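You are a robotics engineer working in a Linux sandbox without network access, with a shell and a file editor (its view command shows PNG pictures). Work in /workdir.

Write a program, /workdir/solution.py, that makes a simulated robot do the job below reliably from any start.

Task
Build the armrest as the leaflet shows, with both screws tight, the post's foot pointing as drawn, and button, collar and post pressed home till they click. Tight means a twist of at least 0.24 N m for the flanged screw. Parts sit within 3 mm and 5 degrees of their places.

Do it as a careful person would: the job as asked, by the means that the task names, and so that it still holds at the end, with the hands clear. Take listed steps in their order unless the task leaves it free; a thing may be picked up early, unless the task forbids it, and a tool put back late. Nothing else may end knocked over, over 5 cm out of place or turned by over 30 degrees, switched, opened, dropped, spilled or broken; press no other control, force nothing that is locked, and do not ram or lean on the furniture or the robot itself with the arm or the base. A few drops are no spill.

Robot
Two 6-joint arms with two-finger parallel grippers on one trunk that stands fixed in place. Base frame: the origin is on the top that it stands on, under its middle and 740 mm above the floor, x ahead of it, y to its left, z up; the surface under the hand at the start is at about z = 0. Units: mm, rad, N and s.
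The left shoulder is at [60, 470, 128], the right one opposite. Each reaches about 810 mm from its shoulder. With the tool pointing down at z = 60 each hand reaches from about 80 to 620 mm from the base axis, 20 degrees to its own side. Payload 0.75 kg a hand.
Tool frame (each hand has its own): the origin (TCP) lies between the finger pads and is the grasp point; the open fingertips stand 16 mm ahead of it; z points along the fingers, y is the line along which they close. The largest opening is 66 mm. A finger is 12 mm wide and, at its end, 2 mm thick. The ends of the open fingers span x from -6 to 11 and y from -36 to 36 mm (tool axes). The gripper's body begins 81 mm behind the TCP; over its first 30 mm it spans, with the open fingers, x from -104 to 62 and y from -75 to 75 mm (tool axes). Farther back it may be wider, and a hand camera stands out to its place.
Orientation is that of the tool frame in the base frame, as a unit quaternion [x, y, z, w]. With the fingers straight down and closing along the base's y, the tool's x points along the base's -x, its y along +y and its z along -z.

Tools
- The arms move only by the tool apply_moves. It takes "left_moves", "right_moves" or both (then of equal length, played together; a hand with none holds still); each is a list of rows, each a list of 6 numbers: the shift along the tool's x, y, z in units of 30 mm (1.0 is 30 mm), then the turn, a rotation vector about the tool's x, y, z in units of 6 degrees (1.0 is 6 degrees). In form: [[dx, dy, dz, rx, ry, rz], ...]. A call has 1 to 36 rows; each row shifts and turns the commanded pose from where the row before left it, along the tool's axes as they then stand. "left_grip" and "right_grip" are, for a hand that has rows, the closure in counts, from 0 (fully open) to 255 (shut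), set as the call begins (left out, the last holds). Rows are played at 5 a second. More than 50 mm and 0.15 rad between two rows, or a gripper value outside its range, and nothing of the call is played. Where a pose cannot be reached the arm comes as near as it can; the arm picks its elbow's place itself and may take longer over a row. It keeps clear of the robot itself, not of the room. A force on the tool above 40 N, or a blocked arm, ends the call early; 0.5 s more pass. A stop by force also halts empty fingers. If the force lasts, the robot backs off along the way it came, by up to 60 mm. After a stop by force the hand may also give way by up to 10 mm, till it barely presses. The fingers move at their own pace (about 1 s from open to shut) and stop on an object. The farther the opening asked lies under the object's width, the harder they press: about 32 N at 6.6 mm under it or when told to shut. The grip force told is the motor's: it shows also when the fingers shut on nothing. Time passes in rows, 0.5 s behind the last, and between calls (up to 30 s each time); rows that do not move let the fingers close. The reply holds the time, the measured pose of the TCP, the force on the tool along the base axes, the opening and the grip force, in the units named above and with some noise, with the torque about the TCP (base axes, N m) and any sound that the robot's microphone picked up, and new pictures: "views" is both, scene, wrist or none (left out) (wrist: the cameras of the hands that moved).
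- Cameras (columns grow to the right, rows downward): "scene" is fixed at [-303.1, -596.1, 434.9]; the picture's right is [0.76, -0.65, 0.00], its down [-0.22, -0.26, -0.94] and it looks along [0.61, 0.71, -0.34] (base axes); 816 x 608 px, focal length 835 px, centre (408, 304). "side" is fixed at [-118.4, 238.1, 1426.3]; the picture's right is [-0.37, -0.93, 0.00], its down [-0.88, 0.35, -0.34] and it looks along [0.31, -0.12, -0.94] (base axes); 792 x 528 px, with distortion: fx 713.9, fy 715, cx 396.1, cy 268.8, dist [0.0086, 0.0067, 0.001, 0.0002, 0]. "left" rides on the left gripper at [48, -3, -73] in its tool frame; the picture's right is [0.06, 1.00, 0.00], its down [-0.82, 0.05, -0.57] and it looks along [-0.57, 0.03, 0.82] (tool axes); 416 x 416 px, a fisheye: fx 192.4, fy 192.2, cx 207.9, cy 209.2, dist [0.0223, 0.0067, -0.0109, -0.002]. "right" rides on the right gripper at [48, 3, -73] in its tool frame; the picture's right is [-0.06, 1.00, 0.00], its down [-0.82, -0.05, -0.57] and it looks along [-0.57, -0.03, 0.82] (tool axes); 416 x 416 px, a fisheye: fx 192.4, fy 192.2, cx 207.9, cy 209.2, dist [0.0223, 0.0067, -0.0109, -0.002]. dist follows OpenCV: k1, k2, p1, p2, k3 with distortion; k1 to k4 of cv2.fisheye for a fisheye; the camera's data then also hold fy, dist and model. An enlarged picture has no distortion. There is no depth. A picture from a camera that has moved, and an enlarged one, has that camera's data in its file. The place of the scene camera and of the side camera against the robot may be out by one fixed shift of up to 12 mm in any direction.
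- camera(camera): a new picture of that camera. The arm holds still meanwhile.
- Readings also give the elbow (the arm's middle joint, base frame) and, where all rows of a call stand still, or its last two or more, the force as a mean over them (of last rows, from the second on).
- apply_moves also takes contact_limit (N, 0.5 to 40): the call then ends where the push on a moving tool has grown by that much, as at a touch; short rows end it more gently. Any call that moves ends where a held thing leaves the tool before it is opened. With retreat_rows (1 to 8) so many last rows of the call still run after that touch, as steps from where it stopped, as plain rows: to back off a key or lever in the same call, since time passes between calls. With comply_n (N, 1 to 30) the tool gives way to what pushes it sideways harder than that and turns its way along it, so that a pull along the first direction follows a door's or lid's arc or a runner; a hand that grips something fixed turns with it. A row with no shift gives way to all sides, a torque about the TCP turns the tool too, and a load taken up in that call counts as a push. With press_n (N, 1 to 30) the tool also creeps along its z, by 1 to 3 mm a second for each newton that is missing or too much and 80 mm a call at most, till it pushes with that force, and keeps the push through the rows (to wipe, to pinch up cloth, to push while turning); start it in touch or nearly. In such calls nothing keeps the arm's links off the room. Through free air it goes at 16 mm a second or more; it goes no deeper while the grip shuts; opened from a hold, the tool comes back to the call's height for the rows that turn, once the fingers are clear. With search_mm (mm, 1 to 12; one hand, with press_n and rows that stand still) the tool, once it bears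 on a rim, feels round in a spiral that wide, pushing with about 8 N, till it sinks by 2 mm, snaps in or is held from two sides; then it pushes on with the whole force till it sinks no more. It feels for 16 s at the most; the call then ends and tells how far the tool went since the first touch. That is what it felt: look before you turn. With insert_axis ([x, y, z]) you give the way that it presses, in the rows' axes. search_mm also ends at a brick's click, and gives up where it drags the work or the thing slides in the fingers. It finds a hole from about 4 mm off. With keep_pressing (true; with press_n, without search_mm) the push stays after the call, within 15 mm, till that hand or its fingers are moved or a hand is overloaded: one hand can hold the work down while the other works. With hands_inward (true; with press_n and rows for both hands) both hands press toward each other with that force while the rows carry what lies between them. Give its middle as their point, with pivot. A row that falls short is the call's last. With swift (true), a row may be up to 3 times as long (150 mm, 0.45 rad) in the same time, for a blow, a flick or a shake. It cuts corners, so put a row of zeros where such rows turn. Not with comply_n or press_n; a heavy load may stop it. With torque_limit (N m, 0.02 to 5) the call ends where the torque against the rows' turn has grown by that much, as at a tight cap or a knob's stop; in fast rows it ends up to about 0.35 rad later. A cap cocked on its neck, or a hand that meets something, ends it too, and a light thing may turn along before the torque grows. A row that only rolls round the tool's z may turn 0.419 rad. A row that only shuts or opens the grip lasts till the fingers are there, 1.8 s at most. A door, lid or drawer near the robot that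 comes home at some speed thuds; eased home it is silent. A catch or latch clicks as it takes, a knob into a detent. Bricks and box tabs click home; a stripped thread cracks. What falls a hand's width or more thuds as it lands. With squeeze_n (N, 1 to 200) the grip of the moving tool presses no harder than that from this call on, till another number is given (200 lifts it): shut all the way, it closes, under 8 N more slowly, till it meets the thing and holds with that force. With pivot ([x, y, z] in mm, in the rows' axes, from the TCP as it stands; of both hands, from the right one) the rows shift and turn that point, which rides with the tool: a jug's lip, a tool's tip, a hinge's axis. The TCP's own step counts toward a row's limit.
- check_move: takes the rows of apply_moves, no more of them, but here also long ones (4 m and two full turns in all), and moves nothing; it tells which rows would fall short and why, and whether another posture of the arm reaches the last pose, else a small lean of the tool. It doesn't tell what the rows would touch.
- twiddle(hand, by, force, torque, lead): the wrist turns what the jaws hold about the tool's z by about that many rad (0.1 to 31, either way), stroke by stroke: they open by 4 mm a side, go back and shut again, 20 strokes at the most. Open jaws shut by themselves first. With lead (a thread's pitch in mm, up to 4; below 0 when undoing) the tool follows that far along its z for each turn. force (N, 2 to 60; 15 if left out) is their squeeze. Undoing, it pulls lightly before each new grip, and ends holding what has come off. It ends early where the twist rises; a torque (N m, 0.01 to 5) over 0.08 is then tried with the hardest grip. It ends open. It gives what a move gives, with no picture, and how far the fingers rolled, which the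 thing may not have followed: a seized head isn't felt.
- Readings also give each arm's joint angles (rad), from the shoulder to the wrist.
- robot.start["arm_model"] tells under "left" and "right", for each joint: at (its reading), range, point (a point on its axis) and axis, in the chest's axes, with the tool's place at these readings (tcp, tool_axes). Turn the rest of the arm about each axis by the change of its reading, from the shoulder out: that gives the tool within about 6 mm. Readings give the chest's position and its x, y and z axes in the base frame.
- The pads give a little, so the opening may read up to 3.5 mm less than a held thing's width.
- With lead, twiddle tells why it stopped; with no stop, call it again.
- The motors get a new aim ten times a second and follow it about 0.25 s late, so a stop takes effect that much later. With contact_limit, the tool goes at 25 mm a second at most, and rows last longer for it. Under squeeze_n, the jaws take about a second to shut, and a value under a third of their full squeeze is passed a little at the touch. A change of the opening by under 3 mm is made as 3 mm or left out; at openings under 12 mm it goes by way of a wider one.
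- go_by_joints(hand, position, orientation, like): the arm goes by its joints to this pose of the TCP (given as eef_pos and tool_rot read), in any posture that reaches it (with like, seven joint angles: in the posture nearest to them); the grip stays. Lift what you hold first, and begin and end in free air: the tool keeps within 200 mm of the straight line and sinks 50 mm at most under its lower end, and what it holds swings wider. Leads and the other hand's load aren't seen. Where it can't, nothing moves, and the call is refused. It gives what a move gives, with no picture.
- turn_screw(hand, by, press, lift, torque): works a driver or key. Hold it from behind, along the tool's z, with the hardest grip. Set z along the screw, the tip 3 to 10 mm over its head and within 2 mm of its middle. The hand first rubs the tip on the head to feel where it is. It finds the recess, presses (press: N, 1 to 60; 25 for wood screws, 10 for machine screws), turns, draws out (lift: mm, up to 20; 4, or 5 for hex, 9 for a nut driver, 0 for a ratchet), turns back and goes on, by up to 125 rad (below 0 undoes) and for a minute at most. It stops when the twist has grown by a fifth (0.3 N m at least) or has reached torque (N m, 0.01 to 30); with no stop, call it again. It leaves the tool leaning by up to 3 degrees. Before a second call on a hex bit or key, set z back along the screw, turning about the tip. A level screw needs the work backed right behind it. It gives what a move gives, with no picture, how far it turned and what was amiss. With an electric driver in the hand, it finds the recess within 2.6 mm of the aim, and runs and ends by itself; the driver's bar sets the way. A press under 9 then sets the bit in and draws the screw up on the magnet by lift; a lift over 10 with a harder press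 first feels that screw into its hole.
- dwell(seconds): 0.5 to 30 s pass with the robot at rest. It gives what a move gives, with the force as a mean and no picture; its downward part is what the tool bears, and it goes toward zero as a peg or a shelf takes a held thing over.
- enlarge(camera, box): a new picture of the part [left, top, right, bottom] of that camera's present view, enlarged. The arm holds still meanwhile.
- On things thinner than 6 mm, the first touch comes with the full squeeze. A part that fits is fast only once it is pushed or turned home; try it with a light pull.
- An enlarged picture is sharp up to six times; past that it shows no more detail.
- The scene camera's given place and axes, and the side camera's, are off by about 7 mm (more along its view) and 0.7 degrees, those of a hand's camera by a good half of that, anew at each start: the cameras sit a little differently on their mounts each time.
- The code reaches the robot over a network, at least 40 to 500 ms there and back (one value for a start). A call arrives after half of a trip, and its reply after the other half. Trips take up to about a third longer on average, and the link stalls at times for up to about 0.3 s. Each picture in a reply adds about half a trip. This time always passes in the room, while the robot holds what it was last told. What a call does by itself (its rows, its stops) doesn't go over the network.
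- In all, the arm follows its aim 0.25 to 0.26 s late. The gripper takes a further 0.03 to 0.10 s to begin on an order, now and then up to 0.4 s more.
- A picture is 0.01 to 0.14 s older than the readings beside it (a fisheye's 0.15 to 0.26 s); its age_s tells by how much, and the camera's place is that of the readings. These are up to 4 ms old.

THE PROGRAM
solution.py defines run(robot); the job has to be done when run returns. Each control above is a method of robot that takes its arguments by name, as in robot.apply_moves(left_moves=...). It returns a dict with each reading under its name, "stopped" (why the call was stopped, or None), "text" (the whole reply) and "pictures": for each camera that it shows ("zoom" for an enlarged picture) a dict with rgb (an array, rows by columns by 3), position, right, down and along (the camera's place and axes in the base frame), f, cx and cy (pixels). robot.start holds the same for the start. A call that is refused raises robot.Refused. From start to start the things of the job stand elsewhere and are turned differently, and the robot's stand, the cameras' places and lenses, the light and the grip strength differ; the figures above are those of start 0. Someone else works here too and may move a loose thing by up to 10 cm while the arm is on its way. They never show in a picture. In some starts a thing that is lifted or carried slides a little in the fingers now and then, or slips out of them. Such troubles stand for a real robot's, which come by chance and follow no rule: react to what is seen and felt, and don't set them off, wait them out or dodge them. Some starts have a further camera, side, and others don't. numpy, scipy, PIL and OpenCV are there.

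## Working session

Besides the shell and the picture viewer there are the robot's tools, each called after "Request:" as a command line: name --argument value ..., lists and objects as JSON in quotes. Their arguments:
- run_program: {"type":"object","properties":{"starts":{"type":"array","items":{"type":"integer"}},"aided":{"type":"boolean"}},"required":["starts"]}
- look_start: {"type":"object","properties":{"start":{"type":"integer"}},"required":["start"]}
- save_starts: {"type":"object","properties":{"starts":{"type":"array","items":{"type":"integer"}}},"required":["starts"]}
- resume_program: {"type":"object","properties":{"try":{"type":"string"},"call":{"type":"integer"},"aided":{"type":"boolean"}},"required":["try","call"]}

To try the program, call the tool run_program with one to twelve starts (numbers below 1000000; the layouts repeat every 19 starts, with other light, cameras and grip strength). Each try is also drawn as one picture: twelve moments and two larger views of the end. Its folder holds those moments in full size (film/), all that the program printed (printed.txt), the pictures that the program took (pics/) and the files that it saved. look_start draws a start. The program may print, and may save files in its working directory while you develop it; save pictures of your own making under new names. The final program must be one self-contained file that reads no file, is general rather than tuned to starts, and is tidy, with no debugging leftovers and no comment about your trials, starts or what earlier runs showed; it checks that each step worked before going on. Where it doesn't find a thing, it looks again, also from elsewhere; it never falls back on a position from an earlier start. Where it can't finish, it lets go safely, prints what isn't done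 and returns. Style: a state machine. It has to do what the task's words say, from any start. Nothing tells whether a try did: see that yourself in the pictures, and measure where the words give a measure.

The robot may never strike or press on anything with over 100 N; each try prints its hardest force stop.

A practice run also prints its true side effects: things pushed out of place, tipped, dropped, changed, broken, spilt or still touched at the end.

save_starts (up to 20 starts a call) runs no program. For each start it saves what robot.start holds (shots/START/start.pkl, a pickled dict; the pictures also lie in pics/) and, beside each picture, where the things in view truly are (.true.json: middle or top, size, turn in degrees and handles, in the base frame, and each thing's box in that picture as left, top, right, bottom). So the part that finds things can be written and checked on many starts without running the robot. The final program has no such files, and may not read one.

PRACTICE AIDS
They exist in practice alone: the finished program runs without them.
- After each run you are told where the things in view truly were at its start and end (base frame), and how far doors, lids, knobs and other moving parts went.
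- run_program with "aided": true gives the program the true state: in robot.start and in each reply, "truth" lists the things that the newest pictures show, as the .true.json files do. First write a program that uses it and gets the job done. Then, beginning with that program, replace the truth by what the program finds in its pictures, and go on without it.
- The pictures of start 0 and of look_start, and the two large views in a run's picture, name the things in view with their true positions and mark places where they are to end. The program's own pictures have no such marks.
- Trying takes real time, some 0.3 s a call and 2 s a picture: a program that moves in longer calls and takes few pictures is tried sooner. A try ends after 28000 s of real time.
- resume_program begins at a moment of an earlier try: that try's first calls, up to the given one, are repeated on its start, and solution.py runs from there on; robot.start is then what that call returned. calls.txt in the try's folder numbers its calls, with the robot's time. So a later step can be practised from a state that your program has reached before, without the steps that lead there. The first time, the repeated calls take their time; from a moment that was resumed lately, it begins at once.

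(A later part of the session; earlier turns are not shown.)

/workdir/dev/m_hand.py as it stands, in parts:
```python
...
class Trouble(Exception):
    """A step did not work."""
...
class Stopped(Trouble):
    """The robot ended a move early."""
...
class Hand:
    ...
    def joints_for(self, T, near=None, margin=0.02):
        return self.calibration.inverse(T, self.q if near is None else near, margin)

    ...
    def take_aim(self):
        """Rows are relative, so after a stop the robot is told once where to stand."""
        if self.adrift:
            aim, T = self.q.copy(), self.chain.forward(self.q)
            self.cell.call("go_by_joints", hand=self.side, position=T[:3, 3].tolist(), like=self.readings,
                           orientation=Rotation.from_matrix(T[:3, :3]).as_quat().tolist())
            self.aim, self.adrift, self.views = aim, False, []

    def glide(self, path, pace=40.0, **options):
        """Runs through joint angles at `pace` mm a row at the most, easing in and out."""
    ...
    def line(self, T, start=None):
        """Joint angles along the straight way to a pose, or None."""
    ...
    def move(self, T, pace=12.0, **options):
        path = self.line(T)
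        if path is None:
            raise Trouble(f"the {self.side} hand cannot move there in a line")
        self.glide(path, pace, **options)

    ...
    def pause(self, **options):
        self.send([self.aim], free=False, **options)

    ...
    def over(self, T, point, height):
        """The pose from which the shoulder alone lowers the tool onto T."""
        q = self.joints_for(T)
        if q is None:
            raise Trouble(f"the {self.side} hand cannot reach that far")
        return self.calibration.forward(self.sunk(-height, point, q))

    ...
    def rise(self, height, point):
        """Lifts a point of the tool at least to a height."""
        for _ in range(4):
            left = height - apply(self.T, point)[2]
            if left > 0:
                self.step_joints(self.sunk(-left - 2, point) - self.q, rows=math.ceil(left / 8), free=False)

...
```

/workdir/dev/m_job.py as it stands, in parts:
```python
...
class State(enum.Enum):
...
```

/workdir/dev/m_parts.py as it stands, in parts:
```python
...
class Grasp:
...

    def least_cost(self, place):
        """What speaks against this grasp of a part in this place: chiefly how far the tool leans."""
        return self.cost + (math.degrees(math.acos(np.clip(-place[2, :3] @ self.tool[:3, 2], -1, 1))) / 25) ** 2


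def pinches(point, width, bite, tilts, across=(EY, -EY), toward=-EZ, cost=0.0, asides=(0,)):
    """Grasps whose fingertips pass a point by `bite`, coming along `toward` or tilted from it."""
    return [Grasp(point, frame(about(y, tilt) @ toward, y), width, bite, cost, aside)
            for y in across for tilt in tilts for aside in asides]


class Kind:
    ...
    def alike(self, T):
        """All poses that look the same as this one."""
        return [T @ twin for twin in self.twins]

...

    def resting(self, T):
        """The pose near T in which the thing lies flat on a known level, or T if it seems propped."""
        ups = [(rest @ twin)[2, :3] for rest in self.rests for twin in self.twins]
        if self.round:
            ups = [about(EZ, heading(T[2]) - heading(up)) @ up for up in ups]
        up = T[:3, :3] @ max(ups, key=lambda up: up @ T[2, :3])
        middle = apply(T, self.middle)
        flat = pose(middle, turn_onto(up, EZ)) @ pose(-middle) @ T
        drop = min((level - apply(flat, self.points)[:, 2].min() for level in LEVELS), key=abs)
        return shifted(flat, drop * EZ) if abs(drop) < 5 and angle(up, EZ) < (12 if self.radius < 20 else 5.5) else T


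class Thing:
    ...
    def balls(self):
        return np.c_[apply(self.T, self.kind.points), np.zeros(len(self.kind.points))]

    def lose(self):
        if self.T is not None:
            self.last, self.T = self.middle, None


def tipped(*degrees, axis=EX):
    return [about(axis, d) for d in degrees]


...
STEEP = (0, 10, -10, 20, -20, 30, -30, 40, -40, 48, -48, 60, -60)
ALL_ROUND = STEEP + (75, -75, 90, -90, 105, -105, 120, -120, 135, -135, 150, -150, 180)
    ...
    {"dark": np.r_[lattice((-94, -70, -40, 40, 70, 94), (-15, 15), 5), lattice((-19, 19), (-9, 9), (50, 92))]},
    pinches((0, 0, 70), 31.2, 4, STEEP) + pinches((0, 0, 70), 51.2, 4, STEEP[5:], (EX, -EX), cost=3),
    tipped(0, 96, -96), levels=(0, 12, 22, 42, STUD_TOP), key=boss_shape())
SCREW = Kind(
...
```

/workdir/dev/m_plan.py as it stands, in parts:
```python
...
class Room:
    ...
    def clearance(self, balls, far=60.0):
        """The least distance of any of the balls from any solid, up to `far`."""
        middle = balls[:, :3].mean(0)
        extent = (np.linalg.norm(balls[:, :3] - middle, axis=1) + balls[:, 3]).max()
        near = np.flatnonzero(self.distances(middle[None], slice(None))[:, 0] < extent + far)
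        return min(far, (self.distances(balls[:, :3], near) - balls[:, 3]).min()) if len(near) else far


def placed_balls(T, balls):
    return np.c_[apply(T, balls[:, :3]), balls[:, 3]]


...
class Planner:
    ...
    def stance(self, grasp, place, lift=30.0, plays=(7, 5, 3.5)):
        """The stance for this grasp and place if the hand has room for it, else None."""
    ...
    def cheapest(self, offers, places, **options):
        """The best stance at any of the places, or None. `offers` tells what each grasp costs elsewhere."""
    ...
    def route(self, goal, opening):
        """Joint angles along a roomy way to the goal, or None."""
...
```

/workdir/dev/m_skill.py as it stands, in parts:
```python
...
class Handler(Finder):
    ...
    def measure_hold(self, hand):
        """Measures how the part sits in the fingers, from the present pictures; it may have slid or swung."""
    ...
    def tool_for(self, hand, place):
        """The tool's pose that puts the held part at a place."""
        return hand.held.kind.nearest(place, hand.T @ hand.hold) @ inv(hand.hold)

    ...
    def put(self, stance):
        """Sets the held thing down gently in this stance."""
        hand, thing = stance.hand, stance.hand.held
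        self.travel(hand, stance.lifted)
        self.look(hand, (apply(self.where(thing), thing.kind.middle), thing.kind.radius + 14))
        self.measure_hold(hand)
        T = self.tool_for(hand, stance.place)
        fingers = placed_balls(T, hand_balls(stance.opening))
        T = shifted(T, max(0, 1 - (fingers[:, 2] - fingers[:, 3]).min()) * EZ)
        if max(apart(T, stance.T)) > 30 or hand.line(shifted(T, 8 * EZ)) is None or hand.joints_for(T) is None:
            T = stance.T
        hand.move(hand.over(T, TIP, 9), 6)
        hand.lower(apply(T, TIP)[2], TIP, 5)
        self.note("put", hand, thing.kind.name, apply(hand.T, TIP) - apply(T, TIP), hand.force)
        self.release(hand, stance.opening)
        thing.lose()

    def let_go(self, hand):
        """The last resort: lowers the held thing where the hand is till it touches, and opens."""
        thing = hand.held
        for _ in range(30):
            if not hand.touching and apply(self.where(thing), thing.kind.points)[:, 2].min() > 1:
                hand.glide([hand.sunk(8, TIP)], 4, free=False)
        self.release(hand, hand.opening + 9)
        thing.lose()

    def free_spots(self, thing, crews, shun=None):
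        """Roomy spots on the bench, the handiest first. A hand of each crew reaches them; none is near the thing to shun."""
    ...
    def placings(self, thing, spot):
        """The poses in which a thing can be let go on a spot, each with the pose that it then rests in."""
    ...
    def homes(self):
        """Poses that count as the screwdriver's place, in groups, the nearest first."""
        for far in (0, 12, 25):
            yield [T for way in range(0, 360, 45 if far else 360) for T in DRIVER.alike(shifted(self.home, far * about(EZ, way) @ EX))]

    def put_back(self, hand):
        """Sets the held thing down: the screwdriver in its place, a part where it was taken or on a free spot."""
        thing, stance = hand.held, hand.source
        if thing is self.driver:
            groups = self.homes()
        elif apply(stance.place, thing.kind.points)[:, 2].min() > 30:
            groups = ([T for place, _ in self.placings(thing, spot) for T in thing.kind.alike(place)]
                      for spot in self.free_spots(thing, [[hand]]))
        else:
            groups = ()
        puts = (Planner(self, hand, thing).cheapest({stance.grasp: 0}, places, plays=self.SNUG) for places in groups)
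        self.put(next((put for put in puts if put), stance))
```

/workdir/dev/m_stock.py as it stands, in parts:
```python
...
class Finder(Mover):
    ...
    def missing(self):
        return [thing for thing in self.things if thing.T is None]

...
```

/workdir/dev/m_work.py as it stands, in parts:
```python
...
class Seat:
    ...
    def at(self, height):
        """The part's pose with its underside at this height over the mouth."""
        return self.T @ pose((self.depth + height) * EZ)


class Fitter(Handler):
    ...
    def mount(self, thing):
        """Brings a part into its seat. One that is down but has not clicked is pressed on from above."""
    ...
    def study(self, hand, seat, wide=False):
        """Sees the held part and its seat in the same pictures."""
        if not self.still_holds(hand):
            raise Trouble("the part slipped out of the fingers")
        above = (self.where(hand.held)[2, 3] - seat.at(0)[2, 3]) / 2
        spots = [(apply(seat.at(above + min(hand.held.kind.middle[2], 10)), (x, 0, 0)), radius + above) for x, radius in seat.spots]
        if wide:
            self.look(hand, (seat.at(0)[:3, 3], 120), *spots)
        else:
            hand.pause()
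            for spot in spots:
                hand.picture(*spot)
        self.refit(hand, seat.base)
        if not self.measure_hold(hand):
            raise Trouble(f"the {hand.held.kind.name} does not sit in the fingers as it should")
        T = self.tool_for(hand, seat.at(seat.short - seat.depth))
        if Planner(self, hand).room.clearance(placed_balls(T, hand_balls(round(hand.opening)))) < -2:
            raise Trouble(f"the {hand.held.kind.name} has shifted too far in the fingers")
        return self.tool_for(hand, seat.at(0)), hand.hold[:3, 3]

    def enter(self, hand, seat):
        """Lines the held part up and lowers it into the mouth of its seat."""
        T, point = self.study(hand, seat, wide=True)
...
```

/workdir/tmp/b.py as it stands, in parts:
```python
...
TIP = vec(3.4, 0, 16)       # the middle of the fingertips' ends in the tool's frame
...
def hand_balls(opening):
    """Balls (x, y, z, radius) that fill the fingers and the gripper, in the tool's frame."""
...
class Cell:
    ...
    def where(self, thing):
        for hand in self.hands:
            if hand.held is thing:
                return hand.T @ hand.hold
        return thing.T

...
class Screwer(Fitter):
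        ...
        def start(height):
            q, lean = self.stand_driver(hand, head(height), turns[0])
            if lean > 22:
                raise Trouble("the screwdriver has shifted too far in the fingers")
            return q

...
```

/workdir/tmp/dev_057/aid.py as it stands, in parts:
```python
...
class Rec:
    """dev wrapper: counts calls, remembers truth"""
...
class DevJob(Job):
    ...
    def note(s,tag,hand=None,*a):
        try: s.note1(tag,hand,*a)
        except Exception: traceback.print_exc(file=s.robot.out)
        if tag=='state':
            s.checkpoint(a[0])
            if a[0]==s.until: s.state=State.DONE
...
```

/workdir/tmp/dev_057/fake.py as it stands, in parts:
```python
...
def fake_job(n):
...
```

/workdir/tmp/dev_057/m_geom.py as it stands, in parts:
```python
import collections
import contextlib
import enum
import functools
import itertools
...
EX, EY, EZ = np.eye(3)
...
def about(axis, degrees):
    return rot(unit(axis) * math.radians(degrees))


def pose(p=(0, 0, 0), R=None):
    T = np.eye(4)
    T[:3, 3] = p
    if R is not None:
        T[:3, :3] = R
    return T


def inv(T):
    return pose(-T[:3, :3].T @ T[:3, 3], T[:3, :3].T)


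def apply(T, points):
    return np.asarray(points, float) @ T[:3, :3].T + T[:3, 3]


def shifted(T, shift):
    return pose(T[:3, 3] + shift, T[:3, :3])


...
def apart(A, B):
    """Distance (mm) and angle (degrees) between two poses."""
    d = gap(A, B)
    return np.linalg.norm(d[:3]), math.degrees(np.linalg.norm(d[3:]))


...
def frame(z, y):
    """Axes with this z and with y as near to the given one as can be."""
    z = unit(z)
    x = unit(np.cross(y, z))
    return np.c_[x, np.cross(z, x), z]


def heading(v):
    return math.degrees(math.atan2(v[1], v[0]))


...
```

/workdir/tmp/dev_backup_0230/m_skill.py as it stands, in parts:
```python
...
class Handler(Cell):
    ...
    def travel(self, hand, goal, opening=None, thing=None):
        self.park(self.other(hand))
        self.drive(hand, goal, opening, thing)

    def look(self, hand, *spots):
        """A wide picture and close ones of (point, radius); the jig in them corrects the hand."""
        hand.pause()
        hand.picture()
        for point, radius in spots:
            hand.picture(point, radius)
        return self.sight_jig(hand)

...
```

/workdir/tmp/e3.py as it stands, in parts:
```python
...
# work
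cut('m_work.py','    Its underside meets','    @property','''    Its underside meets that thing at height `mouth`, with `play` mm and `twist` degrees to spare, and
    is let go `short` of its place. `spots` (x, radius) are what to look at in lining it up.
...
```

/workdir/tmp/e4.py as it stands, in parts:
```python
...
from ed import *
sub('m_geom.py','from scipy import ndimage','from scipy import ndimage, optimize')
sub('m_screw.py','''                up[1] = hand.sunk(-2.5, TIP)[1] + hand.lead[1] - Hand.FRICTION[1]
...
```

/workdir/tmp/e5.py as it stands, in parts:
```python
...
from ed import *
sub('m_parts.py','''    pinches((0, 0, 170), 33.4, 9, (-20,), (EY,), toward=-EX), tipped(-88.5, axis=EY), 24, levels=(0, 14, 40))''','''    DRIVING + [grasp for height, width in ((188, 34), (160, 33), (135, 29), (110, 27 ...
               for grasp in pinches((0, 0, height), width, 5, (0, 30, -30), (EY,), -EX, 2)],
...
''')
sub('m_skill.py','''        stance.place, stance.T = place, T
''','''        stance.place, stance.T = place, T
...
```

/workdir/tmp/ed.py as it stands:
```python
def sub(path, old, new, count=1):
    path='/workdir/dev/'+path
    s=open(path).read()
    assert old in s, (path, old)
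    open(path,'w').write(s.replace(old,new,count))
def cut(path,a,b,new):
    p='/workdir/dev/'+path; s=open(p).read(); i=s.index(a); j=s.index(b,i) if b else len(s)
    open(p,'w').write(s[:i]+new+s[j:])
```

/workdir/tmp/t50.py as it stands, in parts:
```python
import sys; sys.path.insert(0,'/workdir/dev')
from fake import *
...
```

```bash
cd /workdir && cat > tmp/e1.py <<'E'
from ed import *
sub('m_parts.py','''    pinches((0, 0, 70), 31.2, 4, STEEP) + pinches((0, 0, 70), 51.2, 4, STEEP[5:], (EX, -EX), cost=3),
    tipped(0, 96, -96), levels''','''    pinches((0, 0, 70), 31.2, 4, STEEP) + pinches((0, 0, 78), 31.2, 4, ALL_ROUND[13:19], cost=4)
    + pinches((0, 0, 70), 51.2, 4, STEEP[5:], (EX, -EX), cost=3) + pinches((0, 0, 55), 51.2, 4, ALL_ROUND[13:21], (EX, -EX), cost=4),
    tipped(0, 93.4, -93.4) + tipped(129, -129, axis=EY), levels''')
sub('m_parts.py','''    def resting(self, T):''','''    def lowest(self, T):
        return apply(T, self.points)[:, 2].min()

    def resting(self, T):''')
sub('m_parts.py','level - apply(flat, self.points)[:, 2].min() for','level - self.lowest(flat) for')
sub('m_parts.py','''    def least_cost(self, place):''','''    def slid_to(self, hold):
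        """This grasp as it has become, with the part at `hold` in the tool's frame."""
        grasp = copy.copy(self)
        grasp.tool = inv(hold)
        return grasp

    def least_cost(self, place):''')
sub('m_skill.py','apply(self.where(thing), thing.kind.points)[:, 2].min() > 1','thing.kind.lowest(self.where(thing)) > 1')
cut('m_skill.py','''        hand, thing = stance.hand, stance.hand.held
        self.travel(hand, stance.lifted)''','''        hand.move(hand.over(T, TIP, 9), 6)''','''        def droop(T):
            return max(0, thing.kind.lowest(stance.place) - thing.kind.lowest(T @ hand.hold))

        hand, thing = stance.hand, stance.hand.held
        self.travel(hand, hand.sunk(-droop(stance.T), TIP, stance.lifted))
        self.look(hand, (apply(self.where(thing), thing.kind.middle), thing.kind.radius + 14))
        self.measure_hold(hand)
        T = self.tool_for(hand, stance.place)
        fingers = placed_balls(T, hand_balls(stance.opening))
        T = shifted(T, max(0, 1 - (fingers[:, 2] - fingers[:, 3]).min()) * EZ)
        if max(apart(T, stance.T)) > 30 or hand.line(shifted(T, 8 * EZ)) is None or hand.joints_for(T) is None:
            T = shifted(stance.T, droop(stance.T) * EZ)
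''')
cut('m_skill.py','''        thing, stance = hand.held, hand.source
        if thing is self.driver:''',None,'''        thing, stance = hand.held, hand.source
        slid = max(apart(inv(hand.hold), stance.grasp.tool)) > 22
        grasp = stance.grasp.slid_to(hand.hold) if slid else stance.grasp
        if thing is self.driver:
            groups = self.homes()
        elif slid or thing.kind.lowest(stance.place) > 30:
            groups = ([T for place, _ in self.placings(thing, spot) for T in thing.kind.alike(place)]
                      for spot in self.free_spots(thing, [[hand]]))
        else:
            groups = ()
        puts = (Planner(self, hand, thing).cheapest({grasp: 0}, places, plays=self.SNUG) for places in groups)
        self.put(next((put for put in puts if put), stance))
''')
sub('m_work.py','''            raise Trouble(f"the {hand.held.kind.name} has shifted too far in the fingers")
''','''            raise Trouble(f"the {hand.held.kind.name} has shifted too far in the fingers")
        sunk = seat.at(0)[2, 3] + 8 * wide - hand.held.kind.lowest(self.where(hand.held))
        if sunk > 0:
            hand.rise(apply(hand.T, TIP)[2] + sunk + 2, TIP)
''')
sub('m_work.py','''"""Sees the held part and its seat in the same pictures."""''','''"""Sees the held part and its seat in the same pictures. A part that has slid or swung too low is lifted clear."""''')
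sub('m_geom.py','import contextlib\n','import contextlib\nimport copy\n')
E
cd tmp && head -20 ../dev/m_geom.py && python e1.py && cat > t112.py <<'E'
"""Monte Carlo: a dropped large part; can it be brought to its seat?"""
import sys; sys.path.insert(0,'/workdir/dev')
from t50 import *
rng=np.random.default_rng(int(sys.argv[1])); t0=time.time(); tally=collections.Counter(); name=sys.argv[3]; rests=[int(x) for x in sys.argv[4:]]
while time.time()-t0<float(sys.argv[2]):
    n=int(rng.integers(19)); c=fake_job(n)
    if c.missing(): continue
    c.__class__=Plan; th=getattr(c,name); parts=list(c.seats)
    for p in parts[:parts.index(th)]: p.T=c.seats[p].T; p.fixed=True
    src=th.middle*(1,1,0); r=rests[rng.integers(len(rests))]
    for _ in range(50):
        u=rng.uniform(0,1); spot=src+(c.jig[:3,3]-src)*u+rng.normal(0,55,3)*(1,1,0)
        th.T=pose(spot,about(EZ,rng.uniform(0,360)))@th.kind.rests[r]
        if Planner(c,c.hands[0],th).room.clearance(th.balls())>0.5: break
    else: continue
    c.line=f'{n} r{r} {fmt(spot[:2].round())} top {heading(th.T[:3,2]):.0f}'; c.mount(th)
    ok='NONE' not in c.line; tally[r,ok]+=1
    if not ok or '[' in c.line.split('top')[1].split(' pos:')[-1].split(' sle:')[-1]: print(c.line[:200],flush=True)
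print(sorted(tally.items()))
E
(python t112.py 1 100 sleeve 1 2 > o1.txt &  python t112.py 2 100 sleeve 3 4 > o2.txt; wait); tail -12 o1.txt; tail -12 o2.txt
```

```text
import collections
import contextlib
import enum
import functools
import itertools
import math

import cv2
import numpy as np
from scipy import ndimage, optimize
from scipy.spatial.transform import Rotation

# ---------------------------------------------------------------------------
# Poses: 4 x 4 matrices, millimetres
# ---------------------------------------------------------------------------
EX, EY, EZ = np.eye(3)
DOWN = np.diag([-1.0, 1.0, -1.0])


def vec(*values):Traceback (most recent call last):
  File "/workdir/tmp/t50.py", line 16, in mount
    s.fetch(thing,offers); take=s.take
    ~~~~~~~^^^^^^^^^^^^^^
  File "/workdir/dev/m_skill.py", line 81, in fetch
    self.rearrange(thing, offers)
    ~~~~~~~~~~~~~~^^^^^^^^^^^^^^^
  File "/workdir/dev/m_skill.py", line 272, in rearrange
    raise Trouble(f"no hand can take the {thing.kind.name} as it lies")
m_hand.Trouble: no hand can take the sleeve as it lies

During handling of the above exception, another exception occurred:

Traceback (most recent call last):
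  File "/workdir/tmp/t112.py", line 16, in <module>
    c.line=f'{n} r{r} {fmt(spot[:2].round())} top {heading(th.T[:3,2]):.0f}'; c.mount(th)
                                                                              ~~~~~~~^^^^
  File "/workdir/tmp/t50.py", line 18, in mount
    except Trouble as e: s.line+=f' {thing.kind.name[:3]}:NONE{[len(v) for v in leaves.values()]}@{fmt(thing.middle.round())}{fmt(thing.T[:3,2])}'
                                                                                                       ^^^^^^^^^^^^
  File "/workdir/dev/m_parts.py", line 96, in middle
    return apply(self.T, self.kind.middle)
  File "/workdir/dev/m_geom.py", line 55, in apply
    return np.asarray(points, float) @ T[:3, :3].T + T[:3, 3]
                                       ~^^^^^^^^
TypeError: 'NoneType' object is not subscriptable
Traceback (most recent call last):
  File "/workdir/tmp/t50.py", line 16, in mount
    s.fetch(thing,offers); take=s.take
    ~~~~~~~^^^^^^^^^^^^^^
  File "/workdir/dev/m_skill.py", line 81, in fetch
    self.rearrange(thing, offers)
    ~~~~~~~~~~~~~~^^^^^^^^^^^^^^^
  File "/workdir/dev/m_skill.py", line 272, in rearrange
    raise Trouble(f"no hand can take the {thing.kind.name} as it lies")
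m_hand.Trouble: no hand can take the sleeve as it lies

During handling of the above exception, another exception occurred:

Traceback (most recent call last):
  File "/workdir/tmp/t112.py", line 16, in <module>
    c.line=f'{n} r{r} {fmt(spot[:2].round())} top {heading(th.T[:3,2]):.0f}'; c.mount(th)
                                                                              ~~~~~~~^^^^
  File "/workdir/tmp/t50.py", line 18, in mount
    except Trouble as e: s.line+=f' {thing.kind.name[:3]}:NONE{[len(v) for v in leaves.values()]}@{fmt(thing.middle.round())}{fmt(thing.T[:3,2])}'
                                                                                                       ^^^^^^^^^^^^
  File "/workdir/dev/m_parts.py", line 96, in middle
    return apply(self.T, self.kind.middle)
  File "/workdir/dev/m_geom.py", line 55, in apply
    return np.asarray(points, float) @ T[:3, :3].T + T[:3, 3]
                                       ~^^^^^^^^
TypeError: 'NoneType' object is not subscriptable
```

```bash
cd /workdir/tmp && sed -i 's/@{fmt(thing.middle.round())}{fmt(thing.T\[:3,2\])}//' t50.py && (python t112.py 1 90 sleeve 1 2 > o1.txt 2>&1 &  python t112.py 2 90 sleeve 3 4 > o2.txt 2>&1; wait); tail -12 o1.txt; tail -12 o2.txt
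```

```text
14 r1 [209.0 403.0] top -145 sle:NONE[19, 15]
[((1, False), 1), ((1, True), 89), ((2, True), 104)]
15 r4 [270.0 251.0] top -144 sle:NONE[21, 17]
5 r4 [215.0 153.0] top 104 <spr l40/40 z18 to [335.0 270.0] tilt 0> sle:NONE[17, 20]
17 r3 [261.0 316.0] top 170 sle:NONE[19, 15]
15 r3 [403.0 402.0] top 155 sle:NONE[21, 17]
7 r4 [509.0 306.0] top -77 sle:NONE[17, 20]
10 r3 [478.0 154.0] top -66 sle:NONE[17, 20]
10 r3 [489.0 358.0] top -29 sle:NONE[17, 20]
11 r4 [550.0 419.0] top 96 sle:NONE[17, 20]
10 r3 [401.0 374.0] top 169 sle:NONE[17, 20]
10 r3 [388.0 253.0] top -42 sle:NONE[17, 20]
8 r4 [519.0 259.0] top 81 sle:NONE[17, 20]
[((3, False), 30), ((3, True), 105), ((4, False), 37), ((4, True), 116)]
```

```bash
cd /workdir && cat > dev/drop.py <<'E'
"""practice only: lets go of large parts in mid carry, to exercise the recovery"""
import aid
from aid import *
class DropJob(DevJob):
    TRIES=4
    drops=None; skip=True
    def drive(s,hand,goal,opening=None):
        name=hand.held.kind.name if hand.held else None
        if not s.drops.get(name): return super().drive(hand,goal,opening)
        s.drops[name]-=1
        path=Planner(s,hand).route(goal,hand.opening); k=int(np.clip(s.rng.uniform(0.05,1.0)*len(path),1,len(path)-1))
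        hand.take_aim(); hand.glide(path[:k],28)
        s.note('DROP',hand,name,k,len(path),apply(s.where(hand.held),hand.held.kind.middle))
        hand.glide(path[k:k+5],28,opening=min(66,hand.opening+9),free=False)
        hand.pause(); hand.held.T=s.where(hand.held); hand.held.lose(); hand.held=None
        raise Stopped('test drop')
    def do_sleeve(s):
        super().do_sleeve()
        return State.COLLAR if s.skip else State.INSERT
def go(robot,drops,limit,until=None):
    aid.REAL_LIMIT=limit
    j=DropJob(Rec(robot)); j.drops=dict(drops); j.until=until
    j.rng=np.random.default_rng(int(np.asarray(robot.start['pictures']['left']['rgb']).sum())%100000); j.run()
E
cat > solution.py <<'E'
import sys; sys.path.insert(0,'/workdir/dev')
from drop import *
def run(robot):
    go(robot,dict(plate=1,sleeve=1,post=1),1600)
E
python -c "import solution"
```

```text
(no output)
```

Request:
run_program --starts '[0,1,2,3,5,6,7,10,11,13,14,17]' --aided true

```text
start 0: the program ran to its end; ended at 447 s after 316 calls; force stops 0; side effects: none; picture: runs/059_start0/film.png
truly, at the start (base frame, mm): backing plate middle [335.0, 240.0, 24.0], turned 0.0 degrees; arm sleeve middle [313.0, 434.0, 50.0], turned 164.0 degrees; button spring middle [269.0, 114.0, 13.0], turned -168.0 degrees; flanged screw middle [470.0, 62.0, 9.0], turned 33.0 degrees; flanged screw middle [369.0, -191.0, 9.0], turned -156.0 degrees; height button middle [323.0, -183.0, 11.0], turned -7.0 degrees; guide collar middle [120.0, -142.0, 9.0], turned 159.0 degrees; arm post middle [483.0, -111.0, 24.0], turned 1.0 degrees; arm pad middle [345.0, 35.0, 31.0], turned -90.0 degrees; cross screwdriver middle [435.0, -284.0, 15.0], turned -24.0 degrees; leaflet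 middle [629.0, 75.0, 133.0], turned -90.0 degrees
truly, at the end (base frame, mm): backing plate middle [344.0, 34.0, 40.0], turned -90.0 degrees; arm sleeve middle [345.0, 34.0, 92.0], turned -89.0 degrees; button spring middle [269.0, 114.0, 13.0], turned -168.0 degrees; flanged screw middle [482.0, 72.0, 6.0], turned 20.0 degrees; flanged screw middle [369.0, -191.0, 9.0], turned -156.0 degrees; height button middle [323.0, -183.0, 11.0], turned -7.0 degrees; guide collar middle [345.0, 34.0, 139.0], turned 91.0 degrees; arm post middle [308.0, 33.0, 129.0], turned 91.0 degrees; cross screwdriver middle [435.0, -284.0, 15.0], turned -24.0 degrees; insulating tape middle [635.0, 515.0, 10.0], turned -90.0 degrees; arm pad middle [345.0, 34.0, 31.0], turned -90.0 degrees; marker pen middle [655.0, -405.0, 9.0], turned -105.0 degrees; leaflet middle [629.0, 75.0, 133.0], turned -90.0 degrees
laying the plate over the studs: test drop
setting the sleeve over the studs: test drop
pressing the post home: test drop
The armrest is built.

start 1: the program ran to its end; ended at 658 s after 428 calls; force stops 0; side effects: none; picture: runs/059_start1/film.png
truly, at the start (base frame, mm): backing plate middle [385.0, 240.0, 24.0], turned 0.0 degrees; arm sleeve middle [324.0, 425.0, 50.0], turned 60.0 degrees; button spring middle [245.0, -217.0, 13.0], turned 121.0 degrees; flanged screw middle [234.0, 2.0, 9.0], turned -16.0 degrees; flanged screw middle [237.0, -148.0, 9.0], turned -43.0 degrees; height button middle [298.0, 108.0, 11.0], turned 76.0 degrees; guide collar middle [487.0, -4.0, 13.0], turned 98.0 degrees; arm post middle [519.0, 18.0, 39.0], turned 96.0 degrees; arm pad middle [395.0, 35.0, 31.0], turned -90.0 degrees; cross screwdriver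 middle [447.0, -292.0, 15.0], turned -13.0 degrees; leaflet middle [676.0, 78.0, 133.0], turned -88.0 degrees
truly, at the end (base frame, mm): backing plate middle [394.0, 36.0, 40.0], turned 90.0 degrees; arm sleeve middle [395.0, 36.0, 92.0], turned -90.0 degrees; button spring middle [245.0, -217.0, 13.0], turned 121.0 degrees; flanged screw middle [234.0, 2.0, 9.0], turned -16.0 degrees; flanged screw middle [237.0, -148.0, 9.0], turned -43.0 degrees; height button middle [298.0, 108.0, 11.0], turned 76.0 degrees; guide collar middle [395.0, 36.0, 139.0], turned 90.0 degrees; arm post middle [432.0, 36.0, 129.0], turned -91.0 degrees; cross screwdriver middle [447.0, -292.0, 15.0], turned -13.0 degrees; arm pad middle [395.0, 36.0, 31.0], turned -90.0 degrees; insulating tape middle [685.0, 515.0, 10.0], turned -90.0 degrees
laying the plate over the studs: test drop
setting the sleeve over the studs: test drop
pressing the collar home: test drop
The armrest is built.

start 2: the program ran to its end; ended at 472 s after 345 calls; force stops 0; side effects: none; picture: runs/059_start2/film.png
truly, at the start (base frame, mm): backing plate middle [385.0, 190.0, 24.0], turned 0.0 degrees; arm sleeve middle [447.0, 333.0, 50.0], turned 39.0 degrees; button spring middle [217.0, -179.0, 13.0], turned -179.0 degrees; flanged screw middle [517.0, 106.0, 9.0], turned 122.0 degrees; flanged screw middle [246.0, -75.0, 9.0], turned 45.0 degrees; height button middle [283.0, -167.0, 11.0], turned -50.0 degrees; guide collar middle [174.0, -11.0, 9.0], turned -44.0 degrees; arm post middle [496.0, -161.0, 30.0], turned 0.0 degrees; arm pad middle [395.0, -15.0, 31.0], turned -90.0 degrees; cross screwdriver middle [360.0, -314.0, 15.0], turned 15.0 degrees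; leaflet middle [679.0, 25.0, 133.0], turned -90.0 degrees
truly, at the end (base frame, mm): backing plate middle [395.0, -14.0, 40.0], turned 90.0 degrees; arm sleeve middle [396.0, -14.0, 92.0], turned -90.0 degrees; button spring middle [217.0, -179.0, 13.0], turned -179.0 degrees; flanged screw middle [517.0, 106.0, 9.0], turned 122.0 degrees; flanged screw middle [246.0, -75.0, 9.0], turned 45.0 degrees; height button middle [283.0, -167.0, 11.0], turned -50.0 degrees; guide collar middle [396.0, -14.0, 139.0], turned -89.0 degrees; arm post middle [432.0, -13.0, 129.0], turned -89.0 degrees; cross screwdriver middle [360.0, -314.0, 15.0], turned 15.0 degrees; insulating tape middle [685.0, 465.0, 10.0], turned -90.0 degrees
laying the plate over the studs: test drop
setting the sleeve over the studs: test drop
pressing the post home: test drop
The armrest is built.

start 3: the program ran to its end; ended at 528 s after 351 calls; force stops 0; side effects: none; picture: runs/059_start3/film.png
truly, at the start (base frame, mm): backing plate middle [385.0, 240.0, 24.0], turned 0.0 degrees; arm sleeve middle [417.0, 375.0, 50.0], turned -14.0 degrees; button spring middle [283.0, -184.0, 13.0], turned 31.0 degrees; flanged screw middle [366.0, -143.0, 9.0], turned 36.0 degrees; flanged screw middle [238.0, -49.0, 9.0], turned 122.0 degrees; height button middle [161.0, -61.0, 11.0], turned 169.0 degrees; guide collar middle [618.0, -181.0, 9.0], turned -34.0 degrees; arm post middle [235.0, 43.0, 30.0], turned -180.0 degrees; arm pad middle [395.0, 35.0, 31.0], turned -90.0 degrees; cross screwdriver middle [293.0, -279.0, 15.0], turned -8.0 degrees; leaflet middle [649.0, 149.0, 133.0], turned -87.0 degrees
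truly, at the end (base frame, mm): backing plate middle [394.0, 35.0, 40.0], turned -90.0 degrees; arm sleeve middle [394.0, 34.0, 92.0], turned -90.0 degrees; button spring middle [283.0, -184.0, 13.0], turned 31.0 degrees; flanged screw middle [366.0, -143.0, 9.0], turned 36.0 degrees; flanged screw middle [238.0, -49.0, 9.0], turned 122.0 degrees; height button middle [161.0, -61.0, 11.0], turned 169.0 degrees; guide collar middle [394.0, 34.0, 139.0], turned 91.0 degrees; arm post middle [430.0, 35.0, 129.0], turned -89.0 degrees; cross screwdriver middle [293.0, -279.0, 15.0], turned -8.0 degrees; arm pad middle [394.0, 35.0, 31.0], turned -90.0 degrees; leaflet middle [649.0, 149.0, 133.0], turned -87.0 degrees
laying the plate over the studs: test drop
setting the sleeve over the studs: test drop
pressing the post home: test drop
The armrest is built.

start 5: the program ran to its end; ended at 681 s after 446 calls; force stops 0; side effects: none; picture: runs/059_start5/film.png
truly, at the start (base frame, mm): backing plate middle [385.0, 190.0, 24.0], turned 0.0 degrees; arm sleeve middle [369.0, 276.0, 50.0], turned -173.0 degrees; button spring middle [256.0, 92.0, 13.0], turned 65.0 degrees; flanged screw middle [179.0, -163.0, 9.0], turned -77.0 degrees; flanged screw middle [274.0, -255.0, 9.0], turned 138.0 degrees; height button middle [286.0, 44.0, 11.0], turned -114.0 degrees; guide collar middle [530.0, -139.0, 9.0], turned 66.0 degrees; arm post middle [530.0, -230.0, 22.0], turned 90.0 degrees; arm pad middle [395.0, -15.0, 31.0], turned -90.0 degrees; cross screwdriver middle [334.0, -333.0, 15.0], turned -12.0 degrees; leaflet middle [666.0, 50.0, 133.0], turned -86.0 degrees
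truly, at the end (base frame, mm): backing plate middle [394.0, -16.0, 40.0], turned 90.0 degrees; arm sleeve middle [395.0, -16.0, 92.0], turned -90.0 degrees; button spring middle [256.0, 92.0, 13.0], turned 65.0 degrees; flanged screw middle [179.0, -163.0, 9.0], turned -77.0 degrees; flanged screw middle [274.0, -255.0, 9.0], turned 138.0 degrees; height button middle [286.0, 44.0, 11.0], turned -114.0 degrees; guide collar middle [395.0, -16.0, 139.0], turned 91.0 degrees; arm post middle [432.0, -15.0, 129.0], turned -89.0 degrees; cross screwdriver middle [334.0, -333.0, 15.0], turned -12.0 degrees; insulating tape middle [685.0, 465.0, 10.0], turned -90.0 degrees; arm pad middle [394.0, -15.0, 31.0], turned -90.0 degrees
laying the plate over the studs: test drop
setting the sleeve over the studs: test drop
pressing the post home: test drop
The armrest is built.

start 6: the program ran to its end; ended at 318 s after 219 calls; force stops 0; side effects: none; picture: runs/059_start6/film.png
truly, at the start (base frame, mm): backing plate middle [385.0, 190.0, 24.0], turned 0.0 degrees; arm sleeve middle [466.0, 344.0, 50.0], turned 16.0 degrees; button spring middle [536.0, -183.0, 13.0], turned -151.0 degrees; flanged screw middle [260.0, -254.0, 9.0], turned 17.0 degrees; flanged screw middle [308.0, -79.0, 6.0], turned -98.0 degrees; height button middle [253.0, -135.0, 11.0], turned -132.0 degrees; guide collar middle [523.0, -29.0, 9.0], turned -34.0 degrees; arm post middle [450.0, -253.0, 41.0], turned -139.0 degrees; arm pad middle [395.0, -15.0, 31.0], turned -90.0 degrees; cross screwdriver middle [375.0, -325.0, 15.0], turned -1.0 degrees; leaflet middle [679.0, 25.0, 133.0], turned -90.0 degrees
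truly, at the end (base frame, mm): backing plate middle [394.0, -16.0, 40.0], turned -90.0 degrees; arm sleeve middle [498.0, 189.0, 19.0], turned 177.0 degrees; button spring middle [536.0, -183.0, 13.0], turned -151.0 degrees; flanged screw middle [260.0, -254.0, 9.0], turned 17.0 degrees; flanged screw middle [308.0, -79.0, 6.0], turned -98.0 degrees; height button middle [253.0, -135.0, 11.0], turned -132.0 degrees; guide collar middle [523.0, -29.0, 9.0], turned -34.0 degrees; arm post middle [450.0, -253.0, 41.0], turned -139.0 degrees; cross screwdriver middle [375.0, -325.0, 15.0], turned -1.0 degrees; insulating tape middle [685.0, 465.0, 10.0], turned -90.0 degrees
laying the plate over the studs: test drop
setting the sleeve over the studs: test drop
setting the sleeve over the studs: no hand can take the sleeve as it lies
setting the sleeve over the studs: no hand can take the sleeve as it lies
setting the sleeve over the studs: no hand can take the sleeve as it lies
Not done: setting the sleeve over the studs; setting the screws in; running the screws down; tightening the screws; putting the screwdriver back; setting the spring in; pressing the button home; pressing the collar home; pressing the post home; taking the hands clear

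start 7: the program ran to its end; ended at 214 s after 145 calls; force stops 0; side effects: none; picture: runs/059_start7/film.png
truly, at the start (base frame, mm): backing plate middle [385.0, 190.0, 24.0], turned 0.0 degrees; arm sleeve middle [459.0, 363.0, 50.0], turned -100.0 degrees; button spring middle [265.0, -142.0, 13.0], turned 66.0 degrees; flanged screw middle [430.0, -167.0, 9.0], turned -127.0 degrees; flanged screw middle [294.0, 109.0, 9.0], turned 53.0 degrees; height button middle [228.0, -52.0, 11.0], turned -90.0 degrees; guide collar middle [328.0, -210.0, 9.0], turned -95.0 degrees; arm post middle [503.0, -185.0, 22.0], turned 125.0 degrees; arm pad middle [395.0, -15.0, 31.0], turned -90.0 degrees; cross screwdriver middle [379.0, -355.0, 15.0], turned 17.0 degrees; leaflet middle [679.0, 25.0, 133.0], turned -90.0 degrees
truly, at the end (base frame, mm): backing plate middle [387.0, 152.0, 13.0], turned 0.0 degrees; arm sleeve middle [459.0, 363.0, 50.0], turned -100.0 degrees; button spring middle [265.0, -142.0, 13.0], turned 66.0 degrees; flanged screw middle [430.0, -167.0, 9.0], turned -127.0 degrees; flanged screw middle [294.0, 109.0, 9.0], turned 53.0 degrees; height button middle [228.0, -52.0, 11.0], turned -90.0 degrees; guide collar middle [328.0, -210.0, 9.0], turned -95.0 degrees; arm post middle [503.0, -185.0, 22.0], turned 125.0 degrees; cross screwdriver middle [379.0, -355.0, 15.0], turned 17.0 degrees; insulating tape middle [685.0, 465.0, 10.0], turned -90.0 degrees
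laying the plate over the studs: test drop
laying the plate over the studs: no hand can take the plate as it lies
laying the plate over the studs: no hand can take the plate as it lies
laying the plate over the studs: no hand can take the plate as it lies
Not done: laying the plate over the studs; setting the sleeve over the studs; setting the screws in; running the screws down; tightening the screws; putting the screwdriver back; setting the spring in; pressing the button home; pressing the collar home; pressing the post home; taking the hands clear

start 10: the program ran to its end; ended at 690 s after 443 calls; force stops 0; side effects: none; picture: runs/059_start10/film.png
truly, at the start (base frame, mm): backing plate middle [385.0, 190.0, 24.0], turned 0.0 degrees; arm sleeve middle [449.0, 352.0, 50.0], turned 156.0 degrees; button spring middle [274.0, -137.0, 5.0], turned 180.0 degrees; flanged screw middle [289.0, 65.0, 9.0], turned -40.0 degrees; flanged screw middle [296.0, -73.0, 9.0], turned 71.0 degrees; height button middle [526.0, 70.0, 11.0], turned -34.0 degrees; guide collar middle [510.0, -116.0, 9.0], turned 0.0 degrees; arm post middle [198.0, -41.0, 32.0], turned -172.0 degrees; arm pad middle [395.0, -15.0, 31.0], turned -90.0 degrees; cross screwdriver middle [443.0, -296.0, 15.0], turned -9.0 degrees; leaflet middle [677.0, 17.0, 133.0], turned -89.0 degrees
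truly, at the end (base frame, mm): backing plate middle [394.0, -14.0, 40.0], turned -90.0 degrees; arm sleeve middle [396.0, -14.0, 92.0], turned -90.0 degrees; button spring middle [274.0, -137.0, 5.0], turned 180.0 degrees; flanged screw middle [289.0, 65.0, 9.0], turned -40.0 degrees; flanged screw middle [296.0, -73.0, 9.0], turned 71.0 degrees; height button middle [526.0, 70.0, 11.0], turned -34.0 degrees; guide collar middle [396.0, -14.0, 139.0], turned 90.0 degrees; arm post middle [432.0, -14.0, 129.0], turned -90.0 degrees; cross screwdriver middle [443.0, -296.0, 15.0], turned -9.0 degrees; insulating tape middle [685.0, 465.0, 10.0], turned -90.0 degrees
laying the plate over the studs: test drop
setting the sleeve over the studs: test drop
pressing the post home: test drop
The armrest is built.

start 11: the program ran to its end; ended at 620 s after 446 calls; force stops 0; side effects: none; picture: runs/059_start11/film.png
truly, at the start (base frame, mm): backing plate middle [385.0, 190.0, 24.0], turned 0.0 degrees; arm sleeve middle [461.0, 349.0, 50.0], turned -53.0 degrees; button spring middle [239.0, -140.0, 13.0], turned 174.0 degrees; flanged screw middle [269.0, 108.0, 9.0], turned -114.0 degrees; flanged screw middle [466.0, -77.0, 9.0], turned -71.0 degrees; height button middle [377.0, -181.0, 11.0], turned 74.0 degrees; guide collar middle [194.0, -204.0, 9.0], turned -27.0 degrees; arm post middle [573.0, -335.0, 22.0], turned -178.0 degrees; arm pad middle [395.0, -15.0, 31.0], turned -90.0 degrees; cross screwdriver middle [416.0, -344.0, 15.0], turned 6.0 degrees; leaflet middle [684.0, -8.0, 133.0], turned -84.0 degrees
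truly, at the end (base frame, mm): backing plate middle [395.0, -16.0, 40.0], turned 90.0 degrees; arm sleeve middle [423.0, 7.0, 95.0], turned -95.0 degrees; button spring middle [239.0, -140.0, 13.0], turned 174.0 degrees; flanged screw middle [269.0, 108.0, 9.0], turned -114.0 degrees; flanged screw middle [466.0, -77.0, 9.0], turned -71.0 degrees; height button middle [377.0, -181.0, 11.0], turned 74.0 degrees; guide collar middle [194.0, -204.0, 9.0], turned -27.0 degrees; arm post middle [538.0, -400.0, 22.0], turned 112.0 degrees; cross screwdriver middle [416.0, -344.0, 15.0], turned 6.0 degrees; insulating tape middle [685.0, 465.0, 10.0], turned -90.0 degrees
laying the parts within reach: test drop
laying the parts within reach: no hand can take the button as it lies
laying the plate over the studs: test drop
laying the plate over the studs: the left hand was stopped: stopped in row 6 (left hand): the held thing left the tool; the commanded pose is now the measured one
setting the sleeve over the studs: test drop
setting the sleeve over the studs: no hand can take the sleeve as it lies
setting the sleeve over the studs: no hand can take the sleeve as it lies
setting the sleeve over the studs: no hand can take the sleeve as it lies
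Not done: setting the sleeve over the studs; setting the screws in; running the screws down; tightening the screws; putting the screwdriver back; setting the spring in; pressing the button home; pressing the collar home; pressing the post home; taking the hands clear

start 13: the program ran to its end; ended at 510 s after 373 calls; force stops 0; side effects: none; picture: runs/059_start13/film.png
truly, at the start (base frame, mm): backing plate middle [385.0, 190.0, 24.0], turned 0.0 degrees; arm sleeve middle [280.0, 327.0, 50.0], turned -25.0 degrees; button spring middle [196.0, -232.0, 13.0], turned -23.0 degrees; flanged screw middle [198.0, -82.0, 9.0], turned 35.0 degrees; flanged screw middle [526.0, 23.0, 9.0], turned 92.0 degrees; height button middle [376.0, -209.0, 11.0], turned -43.0 degrees; guide collar middle [494.0, -100.0, 9.0], turned 158.0 degrees; arm post middle [501.0, -211.0, 31.0], turned -62.0 degrees; arm pad middle [395.0, -15.0, 31.0], turned -90.0 degrees; cross screwdriver middle [284.0, -300.0, 15.0], turned 7.0 degrees; leaflet middle [679.0, 25.0, 133.0], turned -90.0 degrees
truly, at the end (base frame, mm): backing plate middle [394.0, -15.0, 40.0], turned -90.0 degrees; arm sleeve middle [395.0, -16.0, 92.0], turned -90.0 degrees; button spring middle [196.0, -232.0, 13.0], turned -23.0 degrees; flanged screw middle [198.0, -82.0, 9.0], turned 35.0 degrees; flanged screw middle [526.0, 23.0, 9.0], turned 92.0 degrees; height button middle [376.0, -209.0, 11.0], turned -43.0 degrees; guide collar middle [395.0, -16.0, 139.0], turned -90.0 degrees; arm post middle [531.0, 148.0, 48.0], turned -17.0 degrees; cross screwdriver middle [284.0, -300.0, 15.0], turned 7.0 degrees; insulating tape middle [685.0, 465.0, 10.0], turned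 -90.0 degrees
laying the plate over the studs: test drop
setting the sleeve over the studs: test drop
setting the sleeve over the studs: no hand can take the sleeve as it lies
pressing the post home: test drop
pressing the post home: no hand can take the post as it lies
pressing the post home: no hand can take the post as it lies
pressing the post home: no hand can take the post as it lies
Not done: pressing the post home; taking the hands clear

start 14: the program ran to its end; ended at 687 s after 396 calls; force stops 0; side effects: none; picture: runs/059_start14/film.png
truly, at the start (base frame, mm): backing plate middle [335.0, 240.0, 24.0], turned 0.0 degrees; arm sleeve middle [260.0, 414.0, 50.0], turned -91.0 degrees; button spring middle [180.0, 134.0, 13.0], turned 175.0 degrees; flanged screw middle [453.0, -28.0, 9.0], turned 58.0 degrees; flanged screw middle [482.0, -91.0, 9.0], turned -131.0 degrees; height button middle [144.0, 20.0, 11.0], turned 59.0 degrees; guide collar middle [469.0, 63.0, 9.0], turned 142.0 degrees; arm post middle [345.0, -182.0, 22.0], turned -10.0 degrees; arm pad middle [345.0, 35.0, 31.0], turned -90.0 degrees; cross screwdriver middle [430.0, -302.0, 15.0], turned 7.0 degrees; leaflet middle [629.0, 75.0, 133.0], turned -90.0 degrees
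truly, at the end (base frame, mm): backing plate middle [344.0, 35.0, 40.0], turned -90.0 degrees; arm sleeve middle [344.0, 36.0, 92.0], turned -90.0 degrees; button spring middle [180.0, 134.0, 13.0], turned 175.0 degrees; flanged screw middle [453.0, -28.0, 9.0], turned 58.0 degrees; flanged screw middle [482.0, -91.0, 9.0], turned -131.0 degrees; height button middle [144.0, 20.0, 11.0], turned 59.0 degrees; guide collar middle [344.0, 36.0, 139.0], turned 90.0 degrees; arm post middle [381.0, 35.0, 129.0], turned -91.0 degrees; cross screwdriver middle [430.0, -302.0, 15.0], turned 7.0 degrees; insulating tape middle [635.0, 515.0, 10.0], turned -90.0 degrees; arm pad middle [345.0, 35.0, 31.0], turned -90.0 degrees; marker pen middle [655.0, -405.0, 9.0], turned -105.0 degrees; leaflet middle [629.0, 75.0, 133.0], turned -90.0 degrees
laying the plate over the studs: test drop
setting the sleeve over the studs: test drop
pressing the post home: test drop
The armrest is built.

start 17: the program ran to its end; ended at 966 s after 573 calls; force stops 0; side effects: none; picture: runs/059_start17/film.png
truly, at the start (base frame, mm): backing plate middle [335.0, 240.0, 24.0], turned 0.0 degrees; arm sleeve middle [360.0, 360.0, 50.0], turned 161.0 degrees; button spring middle [226.0, -84.0, 13.0], turned -170.0 degrees; flanged screw middle [268.0, 136.0, 9.0], turned -17.0 degrees; flanged screw middle [152.0, 136.0, 9.0], turned -168.0 degrees; height button middle [513.0, -217.0, 11.0], turned -42.0 degrees; guide collar middle [153.0, -214.0, 9.0], turned 99.0 degrees; arm post middle [480.0, -63.0, 29.0], turned 12.0 degrees; arm pad middle [345.0, 35.0, 31.0], turned -90.0 degrees; cross screwdriver middle [456.0, -301.0, 15.0], turned 12.0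 degrees; leaflet middle [619.0, 101.0, 133.0], turned -87.0 degrees
truly, at the end (base frame, mm): backing plate middle [345.0, 37.0, 40.0], turned 90.0 degrees; arm sleeve middle [346.0, 37.0, 92.0], turned -90.0 degrees; button spring middle [226.0, -84.0, 13.0], turned -170.0 degrees; flanged screw middle [268.0, 136.0, 9.0], turned -17.0 degrees; flanged screw middle [152.0, 136.0, 9.0], turned -168.0 degrees; height button middle [513.0, -217.0, 11.0], turned -42.0 degrees; guide collar middle [346.0, 37.0, 139.0], turned 90.0 degrees; arm post middle [383.0, 36.0, 129.0], turned -91.0 degrees; cross screwdriver middle [456.0, -301.0, 15.0], turned 12.0 degrees; insulating tape middle [635.0, 515.0, 10.0], turned -90.0 degrees; arm pad middle [346.0, 36.0, 31.0], turned -90.0 degrees; leaflet middle [622.0, 107.0, 133.0], turned -87.0 degrees; marker pen middle [655.0, -405.0, 9.0], turned -105.0 degrees
laying the plate over the studs: test drop
laying the plate over the studs: the plate has shifted too far in the fingers
setting the sleeve over the studs: test drop
pressing the post home: test drop
The armrest is built.
```

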